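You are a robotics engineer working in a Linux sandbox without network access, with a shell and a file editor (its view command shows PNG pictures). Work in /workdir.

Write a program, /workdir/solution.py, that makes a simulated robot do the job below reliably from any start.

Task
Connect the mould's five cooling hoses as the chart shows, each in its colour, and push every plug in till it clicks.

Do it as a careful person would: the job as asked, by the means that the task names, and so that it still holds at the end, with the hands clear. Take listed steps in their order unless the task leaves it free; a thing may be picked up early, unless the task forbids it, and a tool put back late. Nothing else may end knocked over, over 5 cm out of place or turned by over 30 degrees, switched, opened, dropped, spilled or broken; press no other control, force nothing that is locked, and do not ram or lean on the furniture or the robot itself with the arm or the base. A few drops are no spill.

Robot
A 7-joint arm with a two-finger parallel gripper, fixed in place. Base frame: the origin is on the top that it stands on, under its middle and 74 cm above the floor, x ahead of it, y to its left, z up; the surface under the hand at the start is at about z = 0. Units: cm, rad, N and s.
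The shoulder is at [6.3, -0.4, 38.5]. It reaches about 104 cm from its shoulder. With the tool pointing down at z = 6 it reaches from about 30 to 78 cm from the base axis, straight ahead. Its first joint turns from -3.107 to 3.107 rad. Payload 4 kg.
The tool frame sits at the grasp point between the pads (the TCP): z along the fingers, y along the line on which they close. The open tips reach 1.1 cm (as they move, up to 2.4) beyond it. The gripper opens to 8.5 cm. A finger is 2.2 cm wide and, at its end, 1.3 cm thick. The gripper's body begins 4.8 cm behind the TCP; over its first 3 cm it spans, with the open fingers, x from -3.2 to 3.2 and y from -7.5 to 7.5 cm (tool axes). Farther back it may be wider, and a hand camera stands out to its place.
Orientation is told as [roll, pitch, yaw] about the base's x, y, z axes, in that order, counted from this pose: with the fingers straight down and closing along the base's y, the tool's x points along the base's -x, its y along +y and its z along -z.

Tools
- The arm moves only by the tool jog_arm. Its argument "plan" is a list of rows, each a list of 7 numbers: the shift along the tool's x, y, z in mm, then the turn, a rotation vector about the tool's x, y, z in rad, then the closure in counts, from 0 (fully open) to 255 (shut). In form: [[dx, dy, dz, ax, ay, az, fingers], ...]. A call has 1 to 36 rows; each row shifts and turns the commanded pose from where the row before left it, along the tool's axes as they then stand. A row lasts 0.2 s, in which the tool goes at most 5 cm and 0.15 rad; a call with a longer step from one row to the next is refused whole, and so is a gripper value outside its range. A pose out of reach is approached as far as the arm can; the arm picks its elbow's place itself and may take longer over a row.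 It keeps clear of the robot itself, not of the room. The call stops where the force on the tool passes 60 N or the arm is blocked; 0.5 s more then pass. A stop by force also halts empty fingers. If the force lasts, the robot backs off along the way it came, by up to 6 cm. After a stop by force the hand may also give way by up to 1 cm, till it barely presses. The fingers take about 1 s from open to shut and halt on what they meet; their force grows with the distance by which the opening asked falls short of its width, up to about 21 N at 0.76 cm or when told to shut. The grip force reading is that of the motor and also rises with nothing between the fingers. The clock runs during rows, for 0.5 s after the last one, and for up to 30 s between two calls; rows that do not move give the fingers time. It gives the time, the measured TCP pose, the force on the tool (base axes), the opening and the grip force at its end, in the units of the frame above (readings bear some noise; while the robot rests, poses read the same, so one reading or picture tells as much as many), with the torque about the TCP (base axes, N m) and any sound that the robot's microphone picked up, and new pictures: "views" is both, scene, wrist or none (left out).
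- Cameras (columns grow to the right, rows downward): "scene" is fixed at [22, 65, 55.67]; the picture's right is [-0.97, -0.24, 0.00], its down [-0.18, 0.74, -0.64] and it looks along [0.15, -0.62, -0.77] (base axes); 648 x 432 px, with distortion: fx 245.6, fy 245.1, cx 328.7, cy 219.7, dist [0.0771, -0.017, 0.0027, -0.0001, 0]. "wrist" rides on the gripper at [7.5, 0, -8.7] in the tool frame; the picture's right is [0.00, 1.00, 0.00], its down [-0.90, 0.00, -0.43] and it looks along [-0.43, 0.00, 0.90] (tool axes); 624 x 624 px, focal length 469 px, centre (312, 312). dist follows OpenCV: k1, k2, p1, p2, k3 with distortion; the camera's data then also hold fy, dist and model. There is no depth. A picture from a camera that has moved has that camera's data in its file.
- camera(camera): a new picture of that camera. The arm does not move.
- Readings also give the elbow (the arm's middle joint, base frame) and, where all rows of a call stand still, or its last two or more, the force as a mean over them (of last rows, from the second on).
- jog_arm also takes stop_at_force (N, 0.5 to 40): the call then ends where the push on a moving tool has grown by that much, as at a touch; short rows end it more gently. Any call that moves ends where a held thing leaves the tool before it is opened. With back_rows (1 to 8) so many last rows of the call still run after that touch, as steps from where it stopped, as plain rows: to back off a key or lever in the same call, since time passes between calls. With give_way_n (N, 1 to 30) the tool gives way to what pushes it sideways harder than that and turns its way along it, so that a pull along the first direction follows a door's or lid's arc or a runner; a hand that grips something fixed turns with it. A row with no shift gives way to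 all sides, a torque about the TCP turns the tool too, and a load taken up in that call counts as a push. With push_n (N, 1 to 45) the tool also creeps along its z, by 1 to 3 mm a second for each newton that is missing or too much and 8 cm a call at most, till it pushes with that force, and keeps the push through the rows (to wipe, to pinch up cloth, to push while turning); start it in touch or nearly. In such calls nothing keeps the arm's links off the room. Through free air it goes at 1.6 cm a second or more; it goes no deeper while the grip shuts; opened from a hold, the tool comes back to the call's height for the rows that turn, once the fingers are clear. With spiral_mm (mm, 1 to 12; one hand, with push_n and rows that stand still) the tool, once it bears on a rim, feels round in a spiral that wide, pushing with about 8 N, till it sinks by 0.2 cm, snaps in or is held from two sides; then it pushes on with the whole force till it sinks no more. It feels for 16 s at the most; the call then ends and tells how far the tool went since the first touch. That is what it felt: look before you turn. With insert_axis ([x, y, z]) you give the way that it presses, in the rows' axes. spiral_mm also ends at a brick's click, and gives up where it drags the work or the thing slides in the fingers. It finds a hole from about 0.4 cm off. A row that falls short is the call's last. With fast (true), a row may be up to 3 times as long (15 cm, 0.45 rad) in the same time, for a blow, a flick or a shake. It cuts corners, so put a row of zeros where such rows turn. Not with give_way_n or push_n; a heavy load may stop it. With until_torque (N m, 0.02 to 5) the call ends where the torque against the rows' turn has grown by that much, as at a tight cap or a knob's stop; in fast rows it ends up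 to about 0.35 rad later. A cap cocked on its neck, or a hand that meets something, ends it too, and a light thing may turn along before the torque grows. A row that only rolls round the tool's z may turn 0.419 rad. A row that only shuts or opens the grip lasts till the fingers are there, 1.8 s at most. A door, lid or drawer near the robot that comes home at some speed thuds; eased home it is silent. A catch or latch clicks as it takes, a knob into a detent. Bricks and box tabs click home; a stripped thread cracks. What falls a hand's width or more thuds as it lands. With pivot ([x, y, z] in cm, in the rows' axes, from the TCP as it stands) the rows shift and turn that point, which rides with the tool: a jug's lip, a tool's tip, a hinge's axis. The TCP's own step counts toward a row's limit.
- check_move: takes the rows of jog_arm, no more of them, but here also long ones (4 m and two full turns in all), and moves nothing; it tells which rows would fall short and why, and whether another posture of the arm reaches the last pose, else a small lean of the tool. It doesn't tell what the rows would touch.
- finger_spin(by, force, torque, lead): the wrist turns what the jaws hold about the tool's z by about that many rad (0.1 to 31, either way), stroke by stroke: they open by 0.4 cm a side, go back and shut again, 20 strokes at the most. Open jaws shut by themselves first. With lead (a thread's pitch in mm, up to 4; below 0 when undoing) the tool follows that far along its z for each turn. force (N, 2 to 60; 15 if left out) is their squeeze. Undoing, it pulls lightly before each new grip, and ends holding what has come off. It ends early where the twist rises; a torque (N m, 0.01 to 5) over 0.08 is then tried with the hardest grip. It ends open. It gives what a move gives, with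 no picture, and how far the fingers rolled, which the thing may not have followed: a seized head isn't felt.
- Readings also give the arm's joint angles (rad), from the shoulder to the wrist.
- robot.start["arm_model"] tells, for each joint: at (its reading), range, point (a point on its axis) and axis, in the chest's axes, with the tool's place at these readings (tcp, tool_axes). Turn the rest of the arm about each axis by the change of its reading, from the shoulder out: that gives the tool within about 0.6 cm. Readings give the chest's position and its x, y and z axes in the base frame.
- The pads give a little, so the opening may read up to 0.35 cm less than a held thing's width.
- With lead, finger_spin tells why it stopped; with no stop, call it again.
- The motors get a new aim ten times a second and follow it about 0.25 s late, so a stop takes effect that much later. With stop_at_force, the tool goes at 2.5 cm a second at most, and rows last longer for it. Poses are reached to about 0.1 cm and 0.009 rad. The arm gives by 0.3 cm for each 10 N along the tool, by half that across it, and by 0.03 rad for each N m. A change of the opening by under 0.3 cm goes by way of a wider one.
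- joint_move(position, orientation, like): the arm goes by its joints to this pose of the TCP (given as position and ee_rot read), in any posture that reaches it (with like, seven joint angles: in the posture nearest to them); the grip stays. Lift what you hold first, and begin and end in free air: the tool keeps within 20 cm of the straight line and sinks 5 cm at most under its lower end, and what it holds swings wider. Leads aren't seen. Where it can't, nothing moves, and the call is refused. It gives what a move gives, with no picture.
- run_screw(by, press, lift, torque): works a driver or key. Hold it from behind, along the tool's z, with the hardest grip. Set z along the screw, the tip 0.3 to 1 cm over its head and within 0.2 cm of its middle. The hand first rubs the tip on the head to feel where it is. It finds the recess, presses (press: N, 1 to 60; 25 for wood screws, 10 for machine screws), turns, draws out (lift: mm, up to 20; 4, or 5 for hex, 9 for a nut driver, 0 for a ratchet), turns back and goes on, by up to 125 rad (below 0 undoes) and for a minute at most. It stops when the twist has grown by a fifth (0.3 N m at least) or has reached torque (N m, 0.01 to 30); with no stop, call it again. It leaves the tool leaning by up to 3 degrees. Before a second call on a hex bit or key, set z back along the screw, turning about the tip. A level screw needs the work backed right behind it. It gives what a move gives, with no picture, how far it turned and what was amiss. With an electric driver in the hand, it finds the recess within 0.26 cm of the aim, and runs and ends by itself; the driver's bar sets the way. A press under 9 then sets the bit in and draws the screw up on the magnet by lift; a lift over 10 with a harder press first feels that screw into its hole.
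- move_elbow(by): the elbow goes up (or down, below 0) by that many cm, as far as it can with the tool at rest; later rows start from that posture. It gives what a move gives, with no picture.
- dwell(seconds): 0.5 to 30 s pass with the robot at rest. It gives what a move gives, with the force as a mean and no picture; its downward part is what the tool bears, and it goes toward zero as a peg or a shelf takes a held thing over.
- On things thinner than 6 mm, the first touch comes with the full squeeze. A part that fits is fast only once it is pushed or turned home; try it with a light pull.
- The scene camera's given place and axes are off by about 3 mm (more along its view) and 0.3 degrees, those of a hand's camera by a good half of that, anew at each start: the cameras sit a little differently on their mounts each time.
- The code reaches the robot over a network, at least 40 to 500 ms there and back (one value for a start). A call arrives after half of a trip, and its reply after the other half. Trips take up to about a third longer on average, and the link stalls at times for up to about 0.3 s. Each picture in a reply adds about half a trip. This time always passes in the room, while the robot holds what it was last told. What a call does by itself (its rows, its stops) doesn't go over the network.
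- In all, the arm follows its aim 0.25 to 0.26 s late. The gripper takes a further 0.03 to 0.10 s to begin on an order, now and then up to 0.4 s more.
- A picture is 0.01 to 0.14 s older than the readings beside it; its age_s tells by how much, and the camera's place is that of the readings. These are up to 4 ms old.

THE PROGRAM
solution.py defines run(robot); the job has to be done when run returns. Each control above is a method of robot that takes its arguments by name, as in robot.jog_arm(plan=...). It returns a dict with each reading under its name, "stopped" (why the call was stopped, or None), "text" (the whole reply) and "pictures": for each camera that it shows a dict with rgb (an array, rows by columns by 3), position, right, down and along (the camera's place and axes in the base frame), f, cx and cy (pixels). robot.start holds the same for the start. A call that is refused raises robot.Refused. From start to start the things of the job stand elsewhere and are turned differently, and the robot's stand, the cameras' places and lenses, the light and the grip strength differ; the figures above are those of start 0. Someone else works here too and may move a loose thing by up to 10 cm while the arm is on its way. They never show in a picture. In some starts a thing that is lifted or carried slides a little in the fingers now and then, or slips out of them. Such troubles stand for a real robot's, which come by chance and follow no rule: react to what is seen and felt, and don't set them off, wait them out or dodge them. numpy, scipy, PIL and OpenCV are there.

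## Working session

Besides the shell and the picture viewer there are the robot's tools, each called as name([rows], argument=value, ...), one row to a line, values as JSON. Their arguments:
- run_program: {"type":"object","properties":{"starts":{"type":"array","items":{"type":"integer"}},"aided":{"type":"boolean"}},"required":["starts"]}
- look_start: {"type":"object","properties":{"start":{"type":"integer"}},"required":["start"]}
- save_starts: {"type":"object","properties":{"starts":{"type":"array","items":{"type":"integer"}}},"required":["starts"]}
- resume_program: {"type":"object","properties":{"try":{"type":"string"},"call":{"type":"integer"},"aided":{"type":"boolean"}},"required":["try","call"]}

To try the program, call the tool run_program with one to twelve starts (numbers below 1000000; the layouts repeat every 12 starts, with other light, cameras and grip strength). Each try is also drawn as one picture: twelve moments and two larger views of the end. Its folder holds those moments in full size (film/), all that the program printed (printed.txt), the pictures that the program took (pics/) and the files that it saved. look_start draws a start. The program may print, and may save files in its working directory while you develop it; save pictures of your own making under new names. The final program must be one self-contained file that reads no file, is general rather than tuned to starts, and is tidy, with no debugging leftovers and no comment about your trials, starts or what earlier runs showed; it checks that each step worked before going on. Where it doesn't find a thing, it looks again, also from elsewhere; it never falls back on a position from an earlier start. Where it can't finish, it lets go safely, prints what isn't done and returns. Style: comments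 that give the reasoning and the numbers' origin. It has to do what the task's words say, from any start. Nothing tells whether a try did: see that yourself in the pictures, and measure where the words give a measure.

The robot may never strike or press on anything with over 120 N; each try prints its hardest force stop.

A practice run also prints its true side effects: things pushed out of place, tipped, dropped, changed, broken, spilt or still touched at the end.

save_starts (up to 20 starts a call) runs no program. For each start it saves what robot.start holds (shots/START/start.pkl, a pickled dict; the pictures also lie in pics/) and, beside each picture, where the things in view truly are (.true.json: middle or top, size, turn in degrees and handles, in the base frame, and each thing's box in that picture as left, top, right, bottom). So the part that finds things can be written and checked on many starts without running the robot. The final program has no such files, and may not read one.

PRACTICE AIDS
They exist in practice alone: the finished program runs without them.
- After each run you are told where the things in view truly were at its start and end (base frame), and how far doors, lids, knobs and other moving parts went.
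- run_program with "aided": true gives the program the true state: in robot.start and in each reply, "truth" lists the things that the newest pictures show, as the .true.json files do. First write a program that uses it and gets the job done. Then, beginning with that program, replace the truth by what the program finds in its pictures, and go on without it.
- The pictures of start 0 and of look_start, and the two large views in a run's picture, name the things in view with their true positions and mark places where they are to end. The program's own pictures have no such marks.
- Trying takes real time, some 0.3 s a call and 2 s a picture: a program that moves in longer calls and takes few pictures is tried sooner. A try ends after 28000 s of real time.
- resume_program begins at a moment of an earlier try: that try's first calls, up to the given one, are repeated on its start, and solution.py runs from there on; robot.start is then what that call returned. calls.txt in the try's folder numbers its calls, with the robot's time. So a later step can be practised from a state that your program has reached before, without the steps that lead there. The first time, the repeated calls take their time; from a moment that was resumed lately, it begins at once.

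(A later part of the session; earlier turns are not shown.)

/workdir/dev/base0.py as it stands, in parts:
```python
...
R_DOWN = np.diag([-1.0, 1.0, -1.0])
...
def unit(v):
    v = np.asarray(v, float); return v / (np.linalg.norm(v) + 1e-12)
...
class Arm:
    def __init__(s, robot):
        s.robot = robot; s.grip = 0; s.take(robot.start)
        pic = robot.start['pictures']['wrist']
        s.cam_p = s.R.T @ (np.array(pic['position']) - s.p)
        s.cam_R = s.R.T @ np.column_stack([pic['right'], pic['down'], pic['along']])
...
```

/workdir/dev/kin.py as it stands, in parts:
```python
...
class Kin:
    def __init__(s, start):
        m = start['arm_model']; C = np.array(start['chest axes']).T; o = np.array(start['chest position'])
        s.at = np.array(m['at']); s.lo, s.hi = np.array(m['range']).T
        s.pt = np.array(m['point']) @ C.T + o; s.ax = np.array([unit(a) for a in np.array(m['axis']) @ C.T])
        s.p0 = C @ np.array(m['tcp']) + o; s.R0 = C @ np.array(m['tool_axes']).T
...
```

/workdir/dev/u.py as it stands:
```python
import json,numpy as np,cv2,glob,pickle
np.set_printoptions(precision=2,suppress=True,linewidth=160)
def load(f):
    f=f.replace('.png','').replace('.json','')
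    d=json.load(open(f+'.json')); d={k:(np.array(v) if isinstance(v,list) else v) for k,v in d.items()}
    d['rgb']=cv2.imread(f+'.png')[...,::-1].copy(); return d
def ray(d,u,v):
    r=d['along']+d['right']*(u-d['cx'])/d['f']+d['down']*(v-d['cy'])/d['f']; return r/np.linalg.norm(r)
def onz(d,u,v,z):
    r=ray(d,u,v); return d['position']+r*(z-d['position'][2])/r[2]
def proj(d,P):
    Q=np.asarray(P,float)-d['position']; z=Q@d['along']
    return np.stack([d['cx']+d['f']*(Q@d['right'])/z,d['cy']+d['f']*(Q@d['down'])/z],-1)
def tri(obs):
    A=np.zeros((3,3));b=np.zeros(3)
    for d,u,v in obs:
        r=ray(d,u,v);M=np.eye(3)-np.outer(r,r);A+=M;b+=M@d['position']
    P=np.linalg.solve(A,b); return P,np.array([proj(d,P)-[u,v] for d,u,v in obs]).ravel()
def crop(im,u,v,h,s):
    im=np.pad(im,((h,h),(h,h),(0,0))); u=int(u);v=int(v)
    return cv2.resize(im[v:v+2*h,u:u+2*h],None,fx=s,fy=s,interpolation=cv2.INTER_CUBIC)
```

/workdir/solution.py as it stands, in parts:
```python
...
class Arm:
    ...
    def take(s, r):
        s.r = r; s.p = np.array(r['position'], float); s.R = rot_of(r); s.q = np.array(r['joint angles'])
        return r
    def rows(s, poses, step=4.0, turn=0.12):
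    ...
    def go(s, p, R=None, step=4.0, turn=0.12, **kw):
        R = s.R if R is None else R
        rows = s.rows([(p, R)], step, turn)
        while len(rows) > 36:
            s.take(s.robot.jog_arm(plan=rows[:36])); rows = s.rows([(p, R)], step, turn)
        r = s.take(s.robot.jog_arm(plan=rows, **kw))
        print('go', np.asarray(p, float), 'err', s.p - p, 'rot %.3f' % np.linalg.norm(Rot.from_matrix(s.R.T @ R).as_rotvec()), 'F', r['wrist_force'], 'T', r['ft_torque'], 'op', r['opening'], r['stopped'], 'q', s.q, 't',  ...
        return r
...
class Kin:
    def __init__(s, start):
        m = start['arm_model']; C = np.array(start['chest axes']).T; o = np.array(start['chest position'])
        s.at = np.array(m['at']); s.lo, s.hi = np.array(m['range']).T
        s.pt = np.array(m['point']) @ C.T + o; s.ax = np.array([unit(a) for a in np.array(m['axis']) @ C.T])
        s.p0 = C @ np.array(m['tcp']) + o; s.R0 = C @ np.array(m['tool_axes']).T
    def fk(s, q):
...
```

View /workdir/v/m.png

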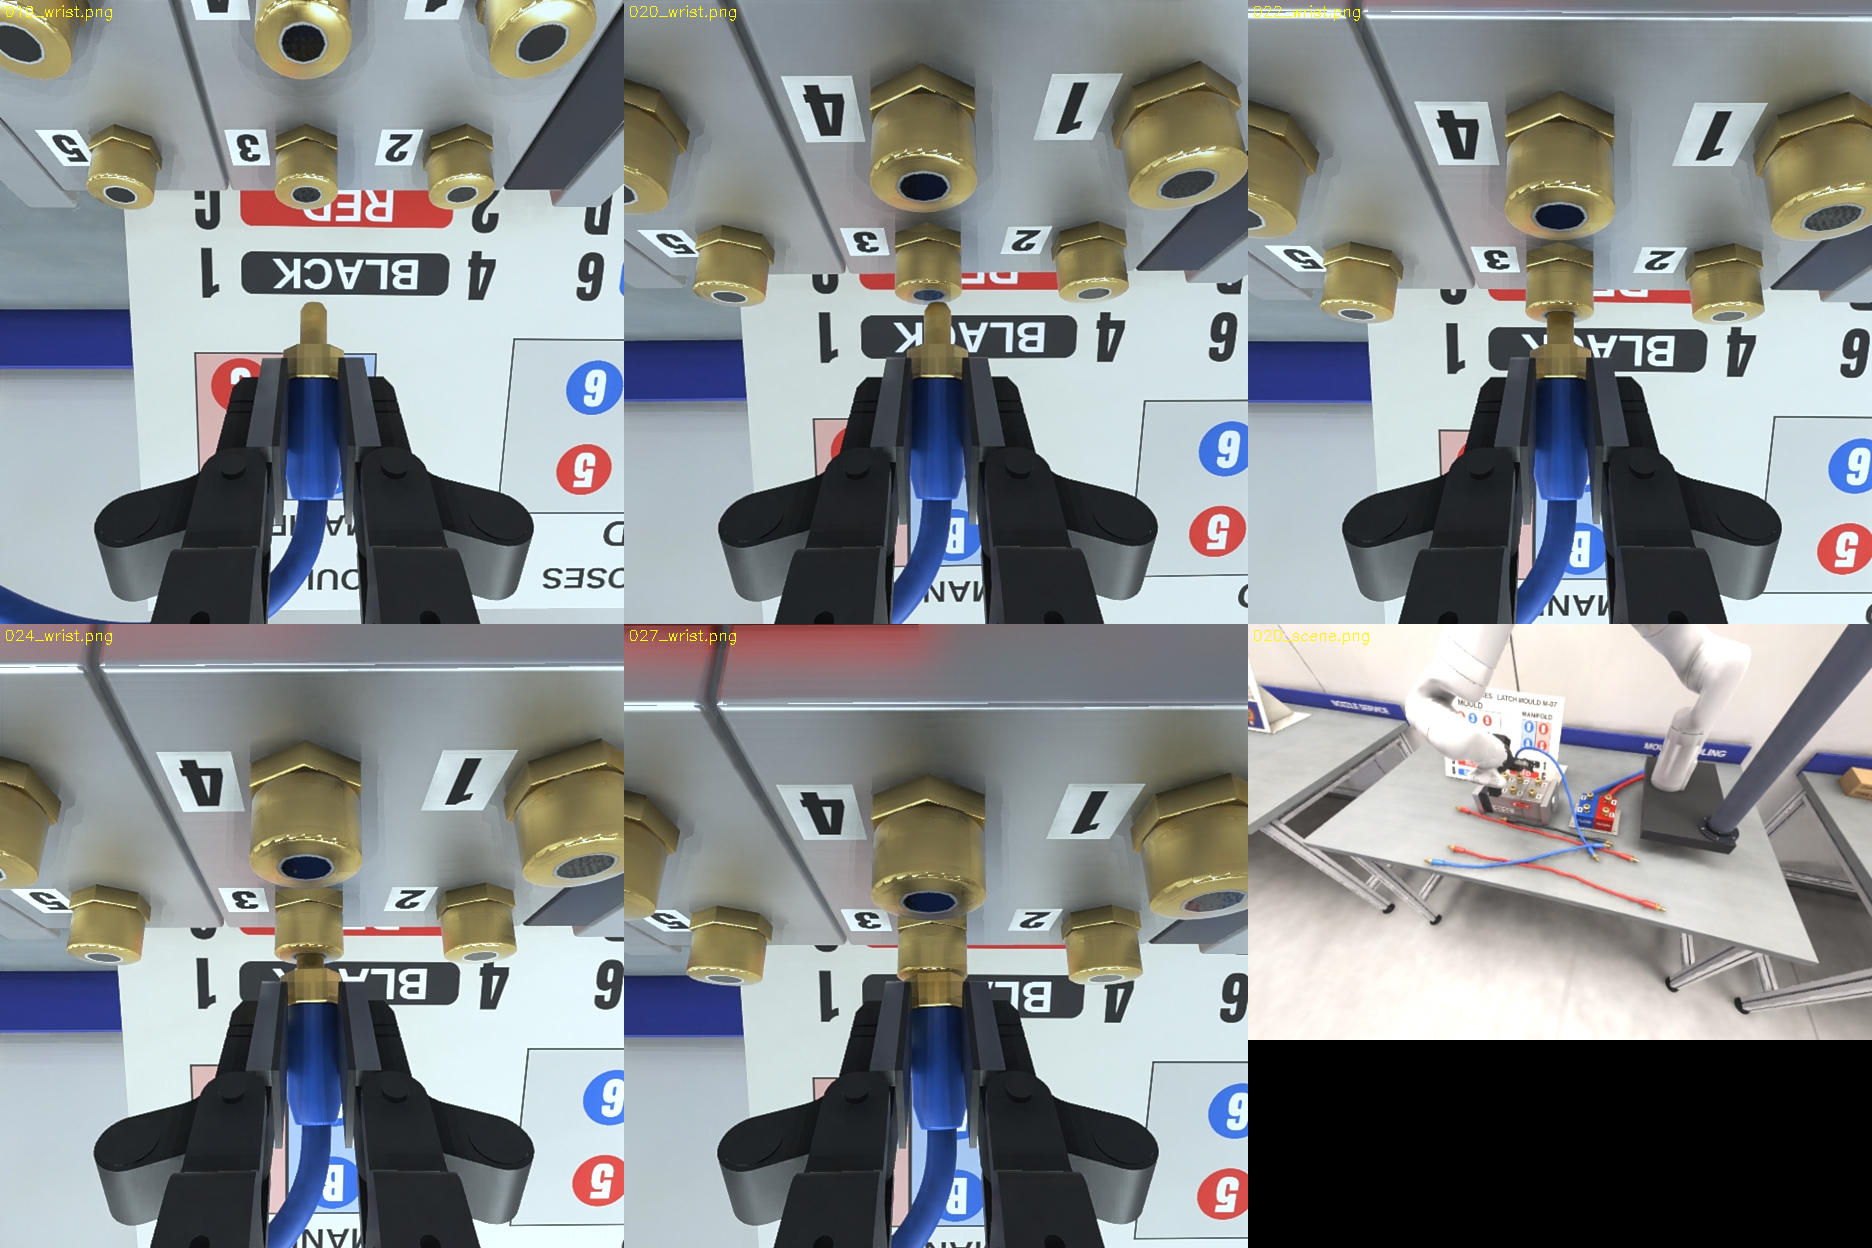

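```bash
cd /workdir/dev
python3 - <<'EOF'
from u import *
exec(open('base0.py').read()); exec(open('kin.py').read())
def pd(d,P):
    Q=np.atleast_2d(np.asarray(P,float))-d['position']; C=np.stack([Q@d['right'],Q@d['down'],Q@d['along']],-1)
    K=np.array([[d['f'],0,d['cx']],[0,d['fy'],d['cy']],[0,0,1]]); return cv2.projectPoints(C,np.zeros(3),np.zeros(3),K,np.array(d['dist'],float))[0][:,0]
def rd(d,u,v):
    K=np.array([[d['f'],0,d['cx']],[0,d['fy'],d['cy']],[0,0,1]]); x,y=cv2.undistortPoints(np.array([[[u,v]]],float),K,np.array(d['dist'],float))[0,0]
    return unit(d['along']+x*d['right']+y*d['down'])
def trid(obs):
    A=np.zeros((3,3));b=np.zeros(3)
    for d,u,v in obs:
        r=rd(d,u,v);M=np.eye(3)-np.outer(r,r);A+=M;b+=M@d['position']
    P=np.linalg.solve(A,b); return P,np.array([pd(d,P)[0]-[u,v] for d,u,v in obs]).ravel()
S=[pickle.load(open(f'../shots/{i}/start.pkl','rb')) for i in range(12)]; D=[s['pictures']['scene'] for s in S]
print('pole foot',trid([(D[0],490,214),(D[1],88,301),(D[3],351,116),(D[5],620-0,141),(D[6],291,163),(D[7],313,155)]))
for i,u,v in [(0,490,214),(1,88,301),(3,351,116),(5,620,141),(6,291,163),(7,313,155),(4,578,411)]:
    r=rd(D[i],u,v); print(i,D[i]['position']+r*(10.5-D[i]['position'][2])/r[2], S[i]['chest position'], S[i]['arm_model']['point'][0])
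ims=[]
for i in (0,10,6,7,3,8):
    d=D[i]; s=S[i]; im=cv2.resize(d['rgb'],None,fx=4,fy=4,interpolation=cv2.INTER_CUBIC); p=np.array(s['position'])
    def dot(P,c,t=''):
        u,v=(pd(d,P)[0]+.5)*4; cv2.circle(im,(int(u),int(v)),3,c,-1); cv2.putText(im,t,(int(u)+4,int(v)),0,.45,c,1)
    for z in (0,-5,-10,-15,-20,-25,-31): dot(p+R_DOWN@[0,0,z],(255,0,0),str(z))
    for x in (-5,5,10):
        for z in (-10,-15,-20): dot(p+R_DOWN@[x,0,z],(0,200,0),f'{x},{z}')
    dot(p+R_DOWN@[7.5,0,-8.7],(255,255,0))
    u,v=pd(d,p+[0,0,13])[0]*4; ims.append(crop(im,u,v,300,1))
cv2.imwrite('../v/m.png',np.vstack([np.hstack(ims[:3]),np.hstack(ims[3:])])[...,::-1])
EOF
```

```text
pole foot (array([ 9.03, 40.8 , 41.22]), array([  32.95,  -60.55,   43.86,  -82.96,   38.54,  -24.45, -221.12,   -5.55,   58.38,  -24.31,  -53.89,    7.39]))
0 [-5.81 17.16 10.5 ] [-0.02, 0.01, 38.45] [6.0, 0.0, -12.83]
1 [-5.49 17.79 10.5 ] [0.0, 0.01, 38.48] [6.0, 0.0, -12.83]
3 [-4.62 17.14 10.5 ] [0.01, 0.03, 38.47] [6.0, 0.0, -12.83]
5 [-59.48  26.7   10.5 ] [0.02, -0.01, 38.47] [6.0, 0.0, -12.83]
6 [-4.53 17.77 10.5 ] [0.01, -0.0, 38.48] [6.0, 0.0, -12.83]
7 [-5.21 19.47 10.5 ] [0.02, 0.01, 38.49] [6.0, 0.0, -12.83]
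4 [-4.47 18.27 10.5 ] [-0.01, -0.0, 38.48] [6.0, 0.0, -12.83]
```

View /workdir/v/m.png

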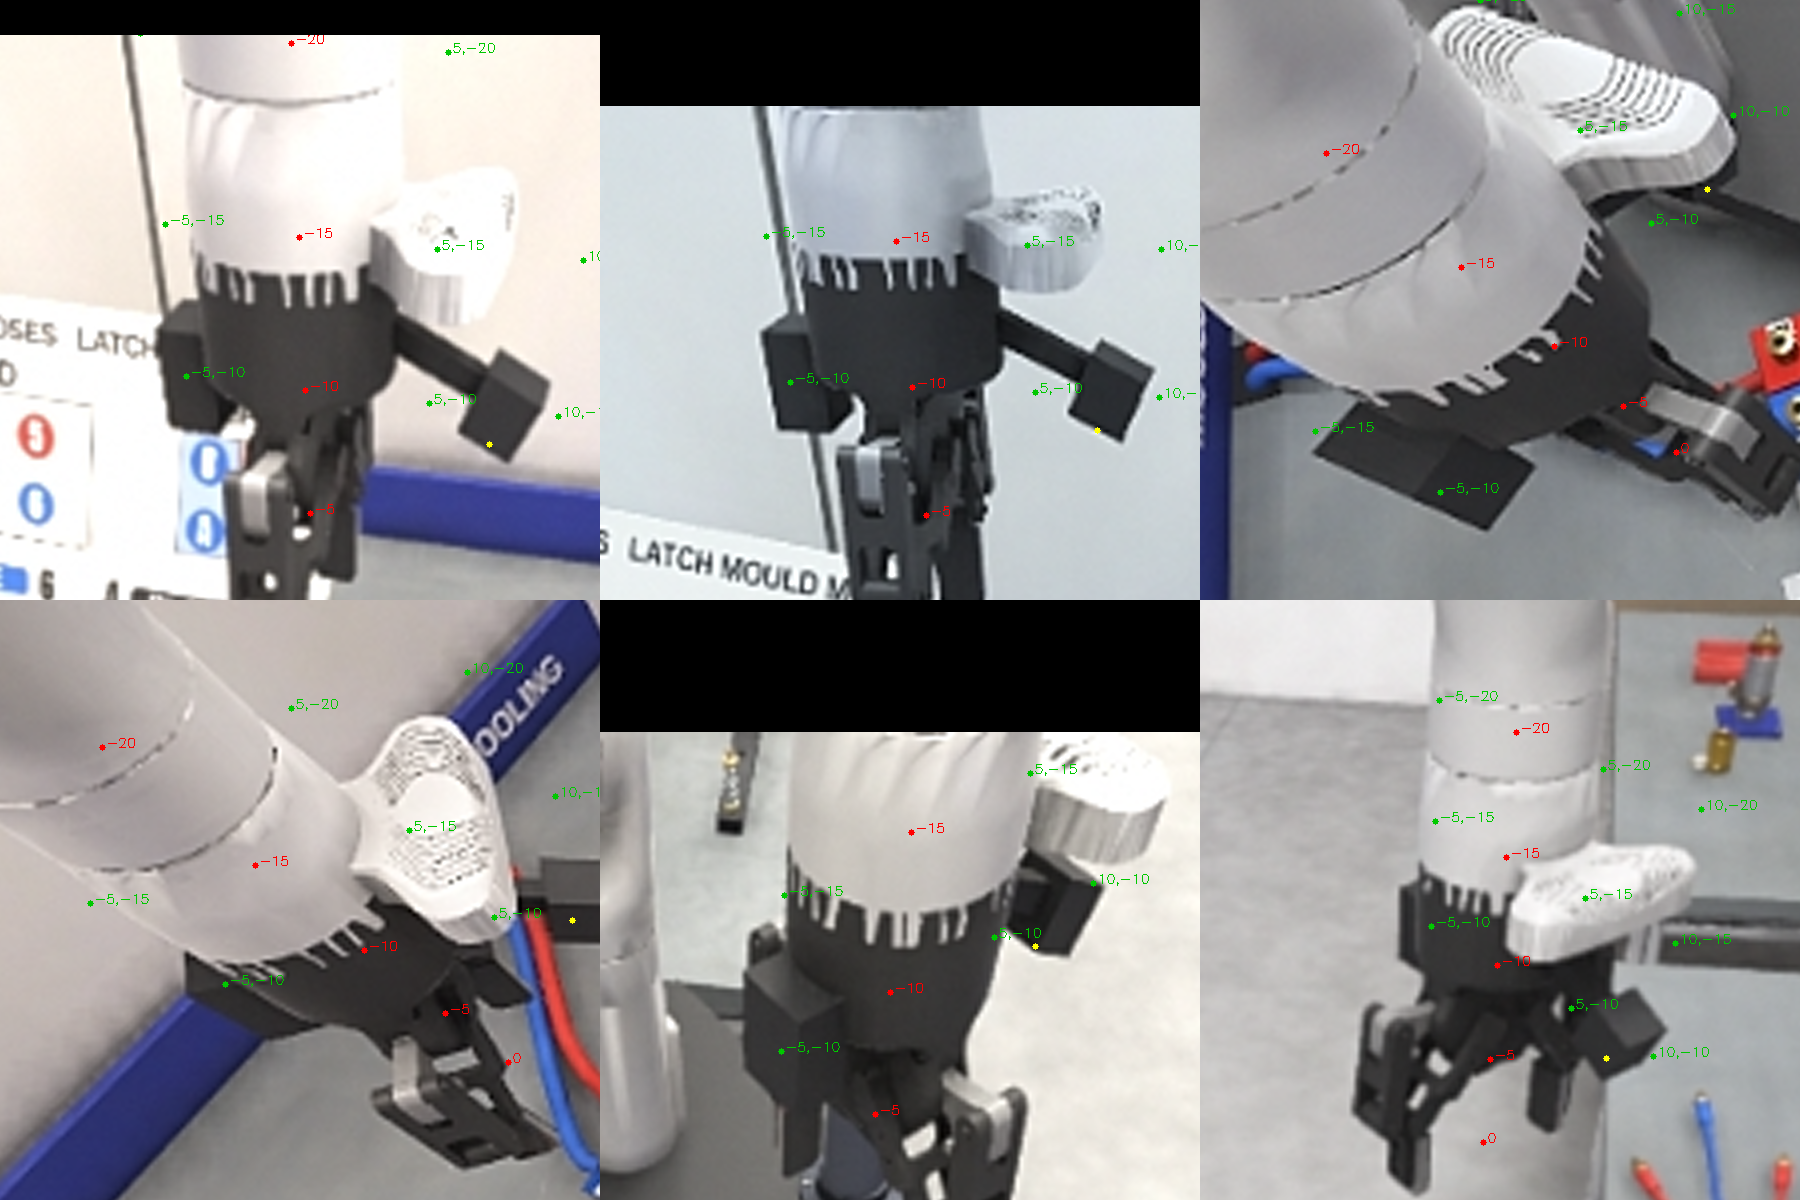

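```bash
cd /workdir/dev; cat > p1_geom.py <<'EOF'
"""Connect the mould's five cooling hoses as the chart shows.

The hand camera finds the sockets, the plugs and the run of each hose. A plug is
taken with the fingers leaning towards its tip, so that it can be stood upright
over its socket with the hose leaving freely behind it, and is pushed in till it
snaps. Units are cm, rad and N unless a name says otherwise.
"""
import itertools
import math

import cv2
import numpy as np
from scipy.optimize import least_squares
from scipy.spatial import cKDTree
from scipy.spatial.transform import Rotation

# ---------------------------------------------------------------- the job

# The chart, in working order. The hand works from the bench's front, so the hoses of
# the back row go in first, then the one that crosses the rows, then the front row.
STAGES = ((("blue", "B", "3"), ("red", "D", "5")),
          (("red", "C", "2"),),
          (("blue", "A", "6"),),
          (("black", "4", "1"),))
COLOURS = ("red", "blue", "black")

# Sizes of the parts, measured with the hand camera.
HOSE_LENGTH = {"red": 50.0, "blue": 42.0, "black": 26.0}  # between the plugs
HOSE_RADIUS = 0.4
PLUG_LENGTH, SLEEVE_END, HEX_END = 5.4, 3.2, 4.0  # counted from the hose's end
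SLEEVE_RADIUS, HEX_RADIUS, NIPPLE_RADIUS = 0.75, 0.85, 0.4
BORE_RADIUS, SOCKET_RADIUS = 0.42, 1.0
# Socket mouths in their block's frame: u along the bench away from the manifold,
# v across it to the front, z over the bench.
MOULD = {"5": (-5.6, -2.8, 10.2), "3": (0.5, -2.8, 10.2), "2": (5.6, -2.8, 10.2),
         "6": (-5.6, 2.8, 10.2), "4": (0.5, 2.8, 10.2), "1": (5.6, 2.8, 10.2)}
MANIFOLD = {"D": (-2.8, -2.8, 7.8), "B": (2.8, -2.8, 7.8),
            "C": (-2.8, 2.8, 7.8), "A": (2.8, 2.8, 7.8)}

UP = np.array([0.0, 0.0, 1.0])
FINGERS_DOWN = np.diag([-1.0, 1.0, -1.0])  # the tool's axes at roll = pitch = yaw = 0
WIDE = 8.5  # the gripper's full opening


class Stuck(Exception):
    """A step can't be done from here; the message says which."""


def unit(v):
    v = np.asarray(v, float)
    return v / (np.linalg.norm(v, axis=-1, keepdims=True) + 1e-12)


def norm(v):
    return np.linalg.norm(v, axis=-1)


def dot(a, b):
    return np.sum(np.multiply(a, b), axis=-1)


def across(v, axis):
    """The unit vector along the part of v that is square to the axis."""
    return unit(v - axis * dot(v, axis)[..., None])


def square_to(axis):
    """Two unit vectors square to the axis and to each other."""
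    helper = np.where(np.abs(axis[..., 2:]) < 0.9, UP, [1.0, 0.0, 0.0])
    first = unit(np.cross(helper, axis))
    return first, np.cross(axis, first)


def spin(vector):
    return Rotation.from_rotvec(vector).as_matrix()


def turn_between(R0, R1):
    """The rotation vector, in base axes, that takes R0 to R1."""
    return Rotation.from_matrix(R1 @ np.swapaxes(R0, -1, -2)).as_rotvec()


def heading(angle):
    return np.stack([np.cos(angle), np.sin(angle), np.zeros_like(angle)], -1)


def wrap(angle):
    return (angle + math.pi) % (2 * math.pi) - math.pi


def resample(line, step):
    """Points along a polyline, at most step apart."""
    s = np.r_[0, np.cumsum(norm(np.diff(line, axis=0)))]
    t = np.linspace(0, s[-1], max(2, int(math.ceil(s[-1] / step)) + 1))
    return np.stack([np.interp(t, s, c) for c in np.transpose(line)], -1)

EOF
cat > p2_arm.py <<'EOF'

# ---------------------------------------------------------------- the arm

class Kinematics:
    """The arm's model from robot.start. All methods work on stacks of postures."""

    def __init__(self, start):
        model = start["arm_model"]
        chest, origin = np.array(start["chest axes"]).T, np.array(start["chest position"])
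        self.at = np.array(model["at"])
        self.low, self.high = np.array(model["range"]).T
        self.points = np.array(model["point"]) @ chest.T + origin
        self.axes = unit(np.array(model["axis"]) @ chest.T)
        self.cross = np.array([np.cross(np.eye(3), a) for a in self.axes])
        self.tcp = chest @ model["tcp"] + origin
        self.tool = Rotation.from_matrix(chest @ np.array(model["tool_axes"]).T).as_matrix()

    def forward(self, q):
        """The TCP, the tool's axes, and each joint's point and axis."""
        R, shift = np.broadcast_to(np.eye(3), q.shape[:-1] + (3, 3)), 0.0
        points, axes = [], []
        for i, K in enumerate(self.cross):
            points.append(R @ self.points[i] + shift)
            axes.append(R @ self.axes[i])
            angle = (q[..., i] - self.at[i])[..., None, None]
            R = R @ (np.eye(3) + np.sin(angle) * K + (1 - np.cos(angle)) * (K @ K))
            shift = points[i] - R @ self.points[i]
        return R @ self.tcp + shift, R @ self.tool, np.stack(points, -2), np.stack(axes, -2)

    def solve(self, p, R, q, rounds, swivel=1.0):
        """Damped Newton steps from q to the poses; swivel = 0 holds the third joint."""
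        weight = np.array([1, 1, swivel, 1, 1, 1, 1])[:, None]
        for k in range(rounds + 1):
            p1, R1, points, axes = self.forward(q)
            # 30 cm, the hand's length, count as much as one radian.
            miss = np.concatenate([(p - p1) / 30, turn_between(R1, R)], -1)
            if k == rounds:
                return q, norm(miss) < 0.004
            J = weight * np.concatenate([np.cross(axes, p1[:, None] - points) / 30, axes], -1)
            damping = (0.0003 + 0.03 * np.minimum(norm(miss), 1))[:, None, None] * np.eye(6)
            step = (J @ np.linalg.solve(np.swapaxes(J, 1, 2) @ J + damping, miss[..., None]))[..., 0]
            q = q + step * np.minimum(1, 0.7 / (norm(step) + 1e-9))[:, None]
            q[:, 3] = np.clip(q[:, 3], 0.1, 2.8)  # the elbow stays bent the same way

    def room_to_limits(self, q):
        return np.minimum(q - self.low, self.high - q).min(-1)

    def postures(self, p, R):
        """Elbow-up postures for a stack of poses, and the pose that each one is for."""
        swivels = np.array([0.0, -0.6, 0.6])
        owner = np.repeat(np.arange(len(p)), len(swivels))
        p, R, swivel = p[owner], R[owner], np.tile(swivels, len(p))
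        wrist = p - 31 * R[:, :, 2] - self.points[1]  # the wrist is 31 cm behind the TCP
        q = np.tile([0.0, 0.7, 0.0, 1.4, 0.0, 1.0, 0.0], (len(p), 1))
        q[:, 0], q[:, 2] = np.arctan2(wrist[:, 1], wrist[:, 0]) + 0.5 * swivel, swivel
        x = np.einsum("nij,ni->nj", self.forward(q)[1], R[:, :, 0])
        q[:, 6] = -np.arctan2(x[:, 1], x[:, 0])
        q, reached = self.solve(p, R, q, 22, swivel=0.0)
        flipped = q * [1, 1, 1, 1, 1, -1, 1] + [0, 0, 0, 0, math.pi, 0, math.pi]
        q, owner, reached = wrap(np.r_[q, flipped]), np.r_[owner, owner], np.r_[reached, reached]
        good = reached & (self.room_to_limits(q) > 0.05) & (q[:, 3] > 0.25)
        return q[good], owner[good]


def tip_reach(opening):
    """How far the fingertips stand beyond the TCP: they swing on 5.75 cm links."""
    return math.sqrt(5.75 ** 2 - (opening / 2 - 0.57) ** 2) - 3.32


def finger_balls(opening):
    """Balls (x, y, z, radius in tool axes) that fill the two fingers and their links."""
    y, z = opening / 2, tip_reach(opening)
    one = [(x, y + 0.6, z - back, 0.6) for x in (-0.55, 0.55) for back in (0.55, 1.5, 2.5)]
    one += [(0, y + 1.2, z - 3.6, 1.35), (0, y + 2.0, z - 5.0, 1.35), (0, y + 0.8, z - 5.2, 1.9),
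            (0, y / 2 + 4.1, z / 2 - 6.1, 1.2), (0, 5.7, -7.1, 1.2), (0, y / 2 + 1.0, -5.5, 2.1)]
    one = np.array(one)
    return np.r_[one, one * [1, -1, 1, 1]]


# The rest of the hand: palm, body, plug box, camera and its arm, wrist module, wrist.
HAND_BALLS = np.array([
    (0, -1.8, -8.5, 3.0), (0, 1.8, -8.5, 3.0), (0, 0, -11.5, 4.0), (-4.4, 0, -9.6, 2.1),
    (-4.4, 0, -12, 2.1), (8.1, 0, -9.9, 2.1), (5.3, 0, -11.3, 1.3), (5.3, -3, -14.7, 2.2),
    (5.3, 0, -14.7, 2.2), (5.3, 3, -14.7, 2.2), (0, 0, -15.5, 4.3), (0, 0, -20, 4.5),
    (0, 0, -25, 5.0), (0, 0, -31, 6.0)])


class Room:
    """What the arm must keep off: upright rounded boxes, the bench, and the hoses."""

    def __init__(self):
        self.boxes = []
        self.hoses = None
        self.add((0, 4, 5), (12.5, 18, 5.5))  # the robot's plate
        self.add((-5, 17.5, 70), (0, 0, 60), radius=4.0)  # the pole on it
        self.add((6, 0, 24), (0, 0, 15), radius=5.5)  # the arm's own foot and shoulder

    def add(self, centre, half, yaw=0.0, radius=0.0):
        self.boxes.append((np.array(centre, float), np.array(half, float), spin(UP * yaw), radius))

    def copy(self):
        other = Room()
        other.boxes, other.hoses = list(self.boxes), self.hoses
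        return other

    def distance(self, points):
        """From points to the nearest box, the bench left aside."""
        nearest = np.full(points.shape[:-1], np.inf)
        for centre, half, axes, radius in self.boxes:
            out = np.abs((points - centre) @ axes) - half
            inside = np.minimum(out.max(-1), 0)
            nearest = np.minimum(nearest, norm(np.maximum(out, 0)) + inside - radius)
        return nearest

    def clearance(self, centres, radii):
        """The gap from each ball to the nearest hard thing."""
        return np.minimum(self.distance(centres), centres[..., 2]) - radii

    def hose_gap(self, centres, radii):
        """The gap from each ball to the nearest hose or loose plug; 3 cm is far enough."""
        if self.hoses is None:
            return np.full(centres.shape[:-1], 3.0)
        tree, thickness = self.hoses
        far, index = tree.query(centres, distance_upper_bound=10.0)
        return np.minimum(far - np.r_[thickness, 0][index] - radii, 3.0)


def place(balls, p, R):
    """The centres of balls that ride on the tool, at a stack of poses."""
    return p[..., None, :] + balls[:, :3] @ np.swapaxes(R, -1, -2)


class Arm:
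    """Moves the robot and keeps its latest readings."""

    def __init__(self, robot):
        self.robot = robot
        self.kin = Kinematics(robot.start)
        self.room = Room()
        self.closure = 0
        self.load = np.zeros((0, 4))  # balls for a plug in the fingers
        self.read(robot.start)

    def read(self, reply):
        self.p = np.array(reply["position"], float)
        self.R = Rotation.from_euler("xyz", reply["ee_rot"]).as_matrix() @ FINGERS_DOWN
        self.q = np.array(reply["joint angles"], float)
        self.opening = reply["opening"]
        self.force = np.array(reply.get("mean force", reply["wrist_force"]), float)
        self.heard = str(reply.get("heard", ""))
        self.stopped = reply["stopped"]
        return reply

    # Short straight moves, by jog_arm.

    def rows_to(self, p, R, step):
        turn = self.R.T @ turn_between(self.R, R)
        count = min(30, max(1, math.ceil(max(norm(p - self.p) / step, norm(turn) / 0.1))))
        return [[*(10 * (self.R @ spin(turn * i / count)).T @ (p - self.p) / count),
                 *(turn / count), self.closure] for i in range(count)]

    def jog(self, rows, **options):
        return self.read(self.robot.jog_arm(plan=[[float(v) for v in row] for row in rows], **options))

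    def still(self, count):
        return [[0, 0, 0, 0, 0, 0, self.closure]] * count

    def line(self, p, R=None, step=2.0, rest=0, **options):
        """Straight to a pose, step cm a row, then stand still for some rows."""
        return self.jog(self.rows_to(p, self.R if R is None else R, step) + self.still(rest), **options)

    def fingers(self, opening):
        self.closure = int(round(np.clip(255 * (1 - opening / 8.55), 0, 255)))
        return self.jog(self.still(1))

    # Long moves, planned in joint space and run by joint_move.

    def gaps(self, q, opening=None):
        """For postures, the least gap to hard things and the least gap to hoses."""
        p, R, joints, _ = self.kin.forward(q)
        hand = np.r_[finger_balls(self.opening if opening is None else opening), HAND_BALLS]
        shoulder, elbow, wrist = (joints[..., i, None, :] for i in (1, 3, 5))
        upper = shoulder + (elbow - shoulder) * np.array([[0.5], [0.75], [1.0]])
        fore = elbow + (wrist - elbow) * np.array([[0.25], [0.5], [0.75]])
        balls = np.r_[hand, self.load]
        centres = np.concatenate([place(balls, p, R), upper, fore], -2)
        radii = np.r_[balls[:, 3], 5.5, 5.5, 7.0, 5.5, 5.5, 5.5]
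        soft = self.room.hose_gap(centres[..., :len(hand), :], hand[:, 3])
        return self.room.clearance(centres, radii).min(-1), soft.min(-1)

    def bands(self, starts, goals, bows, knots=13):
        """Smooth joint paths on which the TCP bows out of the straight line by a vector."""
        t = np.linspace(0, 1, knots)[:, None]
        q = starts[:, None] + (goals - starts)[:, None] * t
        p0, p1 = self.kin.forward(starts)[0][:, None], self.kin.forward(goals)[0][:, None]
        way = p0 + (p1 - p0) * (t * t * (3 - 2 * t)) + bows[:, None] * np.sin(math.pi * t) ** 0.8
        for k in range(10):
            if k < 7:
                q[:, 1:-1] = (q[:, :-2] + 2 * q[:, 1:-1] + q[:, 2:]) / 4
            p, _, points, axes = self.kin.forward(q[:, 1:-1])
            J = np.cross(axes, p[..., None, :] - points)
            miss = (way[:, 1:-1] - p)[..., None]
            step = (J @ np.linalg.solve(np.swapaxes(J, -1, -2) @ J + 30 * np.eye(3), miss))[..., 0]
            q[:, 1:-1] = np.clip(q[:, 1:-1] + step, self.kin.low + 0.08, self.kin.high - 0.08)
        between = (q[:, :-1] + q[:, 1:]) / 2
        return np.insert(q, np.arange(1, knots), between, axis=1)

    def path_costs(self, paths, opening=None):
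        """Joint travel plus a price for brushing hoses; infinite near anything hard."""
        hard, soft = self.gaps(paths, opening)
        # 2 cm to spare, but for the ends, which may lie closer to something.
        ramp = 0.5 * np.arange(paths.shape[1])
        wanted = np.minimum(2.0, np.minimum(hard[:, :1] + ramp, hard[:, -1:] + ramp[::-1]) - 0.6)
        cost = norm(np.diff(paths, axis=1)).sum(1) + 0.6 * np.maximum(0, 1.5 - soft[:, 1:-1]).sum(1)
        return np.where((hard >= wanted).all(1), cost, np.inf)

    def plan(self, goals, prices=0.0, lifts=(0, 8, 18, 30)):
        """The cheapest clear path to one of the goal postures, and that goal's index."""
        prices = prices + np.zeros(len(goals))
        order = np.argsort(norm(goals - self.q) + prices)
        for first in range(0, min(len(order), 36), 6):
            index = np.repeat(order[first:first + 6], len(lifts))
            bows = np.resize(lifts, len(index))[:, None] * UP
            paths = self.bands(np.tile(self.q, (len(index), 1)), goals[index], bows)
            costs = self.path_costs(paths) + prices[index]
            if np.isfinite(costs.min()):
                return paths[costs.argmin()], index[costs.argmin()]
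        raise Stuck("no clear way for the arm")

    def follow(self, path, end=None):
        """Run a path in as few joint moves as keep within 1.5 cm of it."""
        marks = np.array([(0, 0, 2, 0), (8, 0, -10, 0), (0, 0, -31, 0)], float)
        p, R = self.kin.forward(path)[:2]
        planned = place(marks, p, R)
        if end is not None:
            p[-1], R[-1] = end
        here, reach = 0, len(path)
        while here < len(path) - 1:
            for there in range(min(len(path) - 1, here + reach), here, -1):
                straight = np.linspace(path[here], path[there], 2 * (there - here) + 1)
                swept = place(marks, *self.kin.forward(straight)[:2])
                off = norm(swept[:, None] - planned[here:there + 1]).max(-1).min(0).max()
                if off < 1.5:
                    break
            angles = Rotation.from_matrix(R[there] @ FINGERS_DOWN).as_euler("xyz")
            try:
                self.read(self.robot.joint_move(position=p[there].tolist(), orientation=angles.tolist(),
                                                like=path[there].tolist()))
            except self.robot.Refused:
                log('joint_move refused', here, there, path[there])
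                if there == here + 1:
                    raise Stuck("the arm refused a move") from None
                reach = (there - here) // 2
                continue
            if self.stopped:
                raise Stuck(f"the arm was stopped: {self.stopped}")
            here, reach = there, len(path)

    def travel(self, p, R, prices=0.0):
        """Go to the handiest of a stack of poses; gives its index."""
        goals, owner = self.kin.postures(p, R)
        hard, soft = self.gaps(goals)
        price = (prices + np.zeros(len(p)))[owner] + self.strain(goals) + 2 * np.maximum(0, 2 - soft)
        clear = hard > 1.5
        if not clear.any():
            raise Stuck("no clear posture for the arm")
        path, index = self.plan(goals[clear], price[clear])
        index = owner[clear][index]
        self.follow(path, (p[index], R[index]))
        return index

    def strain(self, q):
        """A price for postures near a joint's limit or with the elbow swung out."""
        return 6 * np.maximum(0, 0.35 - self.kin.room_to_limits(q)) + 0.5 * np.abs(q[..., 2])

EOF
cat > dbg.py <<'EOF'

import pickle, time, sys
np.set_printoptions(precision=2, suppress=True, linewidth=200)
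def log(*a):
    print(*a, flush=True)
EOF
cat > e4.py <<'EOF'
def look(a, mount, eye, target, rolls):
    z = unit(np.asarray(target, float) - eye); down = across(heading(np.asarray(rolls, float)), z)
    R = np.stack([np.cross(down, z), down, np.broadcast_to(z, down.shape)], -1) @ mount[1].T
    p = eye - R @ mount[0]
    t = time.process_time()
    try: a.travel(p, R)
    except Stuck as e: log('stuck', eye, e); return
    log('look', eye, a.q, 'cpu %.2f' % (time.process_time() - t))
    return a.robot.camera(camera='wrist')
def run(robot):
    a = Arm(robot); pic = robot.start['pictures']['wrist']
    mount = a.R.T @ (pic['position'] - a.p), Rotation.from_matrix(a.R.T @ np.column_stack([pic['right'], pic['down'], pic['along']])).as_matrix()
    T = robot.start['truth']; H = [t for t in T if t['name'].endswith(' hose')]
    ends = np.array([[t['corners'][0], t['corners'][2] if t['corners'][0] == t['corners'][1] or t['corners'][0] == t['corners'][3] else t['corners'][1]] for t in H])
    d = unit(ends[:, 0] - ends[:, 1]); d *= np.sign(dot(d, ends.mean(1)))[:, None]; u = unit(np.median(d, 0) * [1, 1, 0]); v = np.cross(UP, u)
    b = np.array([t['centre'] for t in H if 'black' in t['name']][0]) * [1, 1, 0]; c = b - 9 * v
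    yaw = math.atan2(u[1], u[0]); az = math.atan2(a.p[1], a.p[0])
    a.line(a.p + [0, 0, 8], step=4)
    a.room.add(c + 40 * u - 25 * v + 13 * UP, (45, 22, 14), yaw); a.room.add(c + 10 * u + 5 * UP, (30, 9, 6), yaw)
    R = []
    R.append(look(a, mount, heading(az) * 28 + 60 * UP, heading(az) * 52, [az]))
    allr = yaw + np.arange(4) * math.pi / 2
    for du, dv in ((-8, 4), (-8, 22), (20, 22), (20, 4)):
        e = c + du * u + dv * v + 52 * UP
        R.append(look(a, mount, e, c + (du * 1.0) * u + (13 + (dv - 13) * 0.2) * v, [yaw, yaw + math.pi]))
    for du, dv, r in ((8, 0, 0), (0, 14, -1), (-8, 3, 2), (0, 4, 1)):
        R.append(look(a, mount, c + du * u + dv * v + 42 * UP, c + 9 * UP, yaw + r * math.pi / 2 + np.array([0, .4, -.4])))
    pickle.dump([r['truth'] for r in R if r], open('truth.pkl', 'wb'))
EOF
cat p1_geom.py dbg.py p2_arm.py e4.py > ../solution.py
```

```text
(no output)
```

run_program(starts=[0,8], aided=true)

```text
start 0: the program ran to its end; ended at 52 s after 28 calls; force stops 0; side effects: none; picture: runs/008_start0/film.png
truly, at the start (base frame, cm): blue hose middle [38.4, 35.4, 0.8]; hose plug middle [61.6, 36.7, 0.8], turned 137.0 degrees; hose plug middle [16.4, 28.3, 1.5], turned -86.0 degrees; red hose middle [34.2, 33.9, 0.5]; hose plug middle [61.7, 32.8, 0.8], turned 160.0 degrees; hose plug middle [6.9, 36.7, 0.8], turned 174.0 degrees; blue hose middle [31.4, 28.6, 0.5]; hose plug middle [54.9, 28.8, 0.8], turned 7.0 degrees; hose plug middle [7.9, 28.9, 0.8], turned -7.0 degrees; black hose middle [36.4, 19.0, 0.5]; hose plug middle [51.9, 18.6, 0.8], turned 5.0 degrees; hose plug middle [20.9, 20.1, 0.8], turned -5.0 degrees; red hose middle [40.8, 21.1, 0.5]; hose plug middle [68.2, 17.8, 0.8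], turned 143.0 degrees; hose plug middle [13.5, 24.3, 0.8], turned 180.0 degrees
truly, at the end (base frame, cm): blue hose middle [38.4, 35.4, 0.8]; hose plug middle [61.6, 36.7, 0.8], turned 137.0 degrees; hose plug middle [16.4, 28.3, 1.5], turned -86.0 degrees; red hose middle [34.2, 33.9, 0.5]; hose plug middle [61.7, 32.8, 0.8], turned 160.0 degrees; hose plug middle [6.9, 36.7, 0.8], turned 174.0 degrees; blue hose middle [31.4, 28.6, 0.5]; hose plug middle [54.9, 28.8, 0.8], turned 7.0 degrees; hose plug middle [7.9, 28.9, 0.8], turned -7.0 degrees; black hose middle [36.4, 19.0, 0.5]; hose plug middle [51.9, 18.6, 0.8], turned 5.0 degrees; hose plug middle [20.9, 20.1, 0.8], turned -5.0 degrees; red hose middle [40.8, 21.1, 0.5]; hose plug middle [68.2, 17.8, 0.8], turned 143.0 degrees; hose plug middle [13.5, 24.3, 0.8], turned 180.0 degrees; hose chart middle [62.0, -6.5, 13.3], turned 178.0 degrees
stuck [22.48 16.69 60.  ] no clear posture for the arm
look [28.16 14.41 52.  ] [-0.15  0.3  -0.58  1.65 -0.15  1.58  2.71] cpu 0.11
look [29.06 32.38 52.  ] [ 0.39  0.6  -0.59  1.22  0.02  1.77  2.1 ] cpu 0.10
look [57.02 30.98 52.  ] [ 0.78  0.45  0.01  1.38  0.45  1.14 -0.94] cpu 0.10
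look [56.12 13.01 52.  ] [ 0.3   0.15 -0.03  1.79  0.07  0.74 -0.44] cpu 0.08
look [43.94  9.61 42.  ] [-0.27  0.83 -0.61  1.3   0.06  1.69  2.36] cpu 0.08
look [36.65 23.99 42.  ] [ 0.41  0.32  0.    1.76 -0.1   1.23  1.54] cpu 0.09
look [28.11 13.41 42.  ] [ 1.32  0.11 -0.07  2.44 -2.3  -1.    0.68] cpu 0.12
look [36.15 14.01 42.  ] [ 0.87  0.39 -0.03  1.89 -2.67 -1.25  0.78] cpu 0.06

start 8: the program ran to its end; ended at 63 s after 25 calls; force stops 0; side effects: none; picture: runs/008_start8/film.png
truly, at the start (base frame, cm): blue hose middle [53.8, -23.5, 0.5]; hose plug middle [69.5, -40.8, 0.8], turned 123.0 degrees; hose plug middle [39.9, -4.7, 0.8], turned 125.0 degrees; red hose middle [42.0, -13.3, 0.7]; hose plug middle [64.9, -27.7, 0.8], turned 157.0 degrees; hose plug middle [23.5, 6.6, 0.8], turned -157.0 degrees; blue hose middle [36.6, -13.9, 0.5]; hose plug middle [54.4, -29.4, 0.8], turned 134.0 degrees; hose plug middle [19.1, 1.8, 0.8], turned 151.0 degrees; black hose middle [36.9, -22.7, 0.9]; hose plug middle [46.1, -35.2, 0.8], turned -59.0 degrees; hose plug middle [26.9, -10.9, 0.9], turned 133.0 degrees; red hose middle [36.7, -21.1, 0.5]; hose plug middle [57.4, -38.8, 0.8], turned 119.0 degrees; hose plug middle [14.6, -4.9, 0.8], turned 173.0 degrees
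truly, at the end (base frame, cm): blue hose middle [53.8, -23.5, 0.5]; hose plug middle [69.5, -40.8, 0.8], turned 123.0 degrees; hose plug middle [39.9, -4.7, 0.8], turned 125.0 degrees; red hose middle [42.0, -13.3, 0.7]; hose plug middle [64.9, -27.7, 0.8], turned 157.0 degrees; hose plug middle [23.5, 6.6, 0.8], turned -157.0 degrees; blue hose middle [36.6, -13.9, 0.5]; hose plug middle [54.4, -29.4, 0.8], turned 134.0 degrees; hose plug middle [19.1, 1.8, 0.8], turned 151.0 degrees; black hose middle [36.9, -22.7, 0.9]; hose plug middle [46.1, -35.2, 0.8], turned -59.0 degrees; hose plug middle [26.9, -10.9, 0.9], turned 133.0 degrees; red hose middle [36.7, -21.1, 0.5]; hose plug middle [57.4, -38.8, 0.8], turned 119.0 degrees; hose plug middle [14.6, -4.9, 0.8], turned 173.0 degrees; hose chart middle [36.5, -63.2, 13.3], turned 124.0 degrees
stuck [26.68  8.49 60.  ] no clear posture for the arm
look [ 27.59 -21.16  52.  ] [ 0.26 -0.61  0.59  2.25  0.46  0.98 -0.61] cpu 0.14
look [39.5  -7.66 52.  ] [ 0.27 -0.15  0.05  2.09  0.5   1.09 -1.12] cpu 0.08
look [ 60.5  -26.19  52.  ] [-0.3   0.38  0.    1.47  0.36  0.95 -0.54] cpu 0.10
look [ 48.59 -39.68  52.  ] [-0.83  0.29 -0.01  1.6  -0.23  0.83  0.18] cpu 0.08
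look [ 36.94 -34.74  42.  ] [-0.71  0.95 -0.01  0.87  0.18  1.96 -2.71] cpu 0.10
look [ 40.21 -18.95  42.  ] [-0.74  0.12 -0.06  2.02  0.01  0.82  1.13] cpu 0.11
stuck [ 26.93 -21.91  42.  ] no clear posture for the arm
look [ 33.59 -26.45  42.  ] [-0.22  0.3   0.07  2.03  0.65  0.99 -2.01] cpu 0.09
```

```bash
cd /workdir/runs; ls; cat 008*/printed.txt 009*/printed.txt
```

```text
002_start1
003_start0
004_start0
005_start0
006_start0
007_start0
008_start0
008_start8
stuck [22.48 16.69 60.  ] no clear posture for the arm
look [28.16 14.41 52.  ] [-0.15  0.3  -0.58  1.65 -0.15  1.58  2.71] cpu 0.11
look [29.06 32.38 52.  ] [ 0.39  0.6  -0.59  1.22  0.02  1.77  2.1 ] cpu 0.10
look [57.02 30.98 52.  ] [ 0.78  0.45  0.01  1.38  0.45  1.14 -0.94] cpu 0.10
look [56.12 13.01 52.  ] [ 0.3   0.15 -0.03  1.79  0.07  0.74 -0.44] cpu 0.08
look [43.94  9.61 42.  ] [-0.27  0.83 -0.61  1.3   0.06  1.69  2.36] cpu 0.08
look [36.65 23.99 42.  ] [ 0.41  0.32  0.    1.76 -0.1   1.23  1.54] cpu 0.09
look [28.11 13.41 42.  ] [ 1.32  0.11 -0.07  2.44 -2.3  -1.    0.68] cpu 0.12
look [36.15 14.01 42.  ] [ 0.87  0.39 -0.03  1.89 -2.67 -1.25  0.78] cpu 0.06
stuck [26.68  8.49 60.  ] no clear posture for the arm
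look [ 27.59 -21.16  52.  ] [ 0.26 -0.61  0.59  2.25  0.46  0.98 -0.61] cpu 0.14
look [39.5  -7.66 52.  ] [ 0.27 -0.15  0.05  2.09  0.5   1.09 -1.12] cpu 0.08
look [ 60.5  -26.19  52.  ] [-0.3   0.38  0.    1.47  0.36  0.95 -0.54] cpu 0.10
look [ 48.59 -39.68  52.  ] [-0.83  0.29 -0.01  1.6  -0.23  0.83  0.18] cpu 0.08
look [ 36.94 -34.74  42.  ] [-0.71  0.95 -0.01  0.87  0.18  1.96 -2.71] cpu 0.10
look [ 40.21 -18.95  42.  ] [-0.74  0.12 -0.06  2.02  0.01  0.82  1.13] cpu 0.11
stuck [ 26.93 -21.91  42.  ] no clear posture for the arm
look [ 33.59 -26.45  42.  ] [-0.22  0.3   0.07  2.03  0.65  0.99 -2.01] cpu 0.09cat: '009*/printed.txt': No such file or directory
```

```bash
cd /workdir/dev; sed -i 's/heading(az) \* 28 + 60 \* UP, heading(az) \* 52, \[az\]/heading(az) * 45 + 68 * UP, heading(az) * 45, az + math.pi + np.array([0, .4, -.4])/' e4.py; cat p1_geom.py dbg.py p2_arm.py e4.py > ../solution.py
```

```text
(no output)
```

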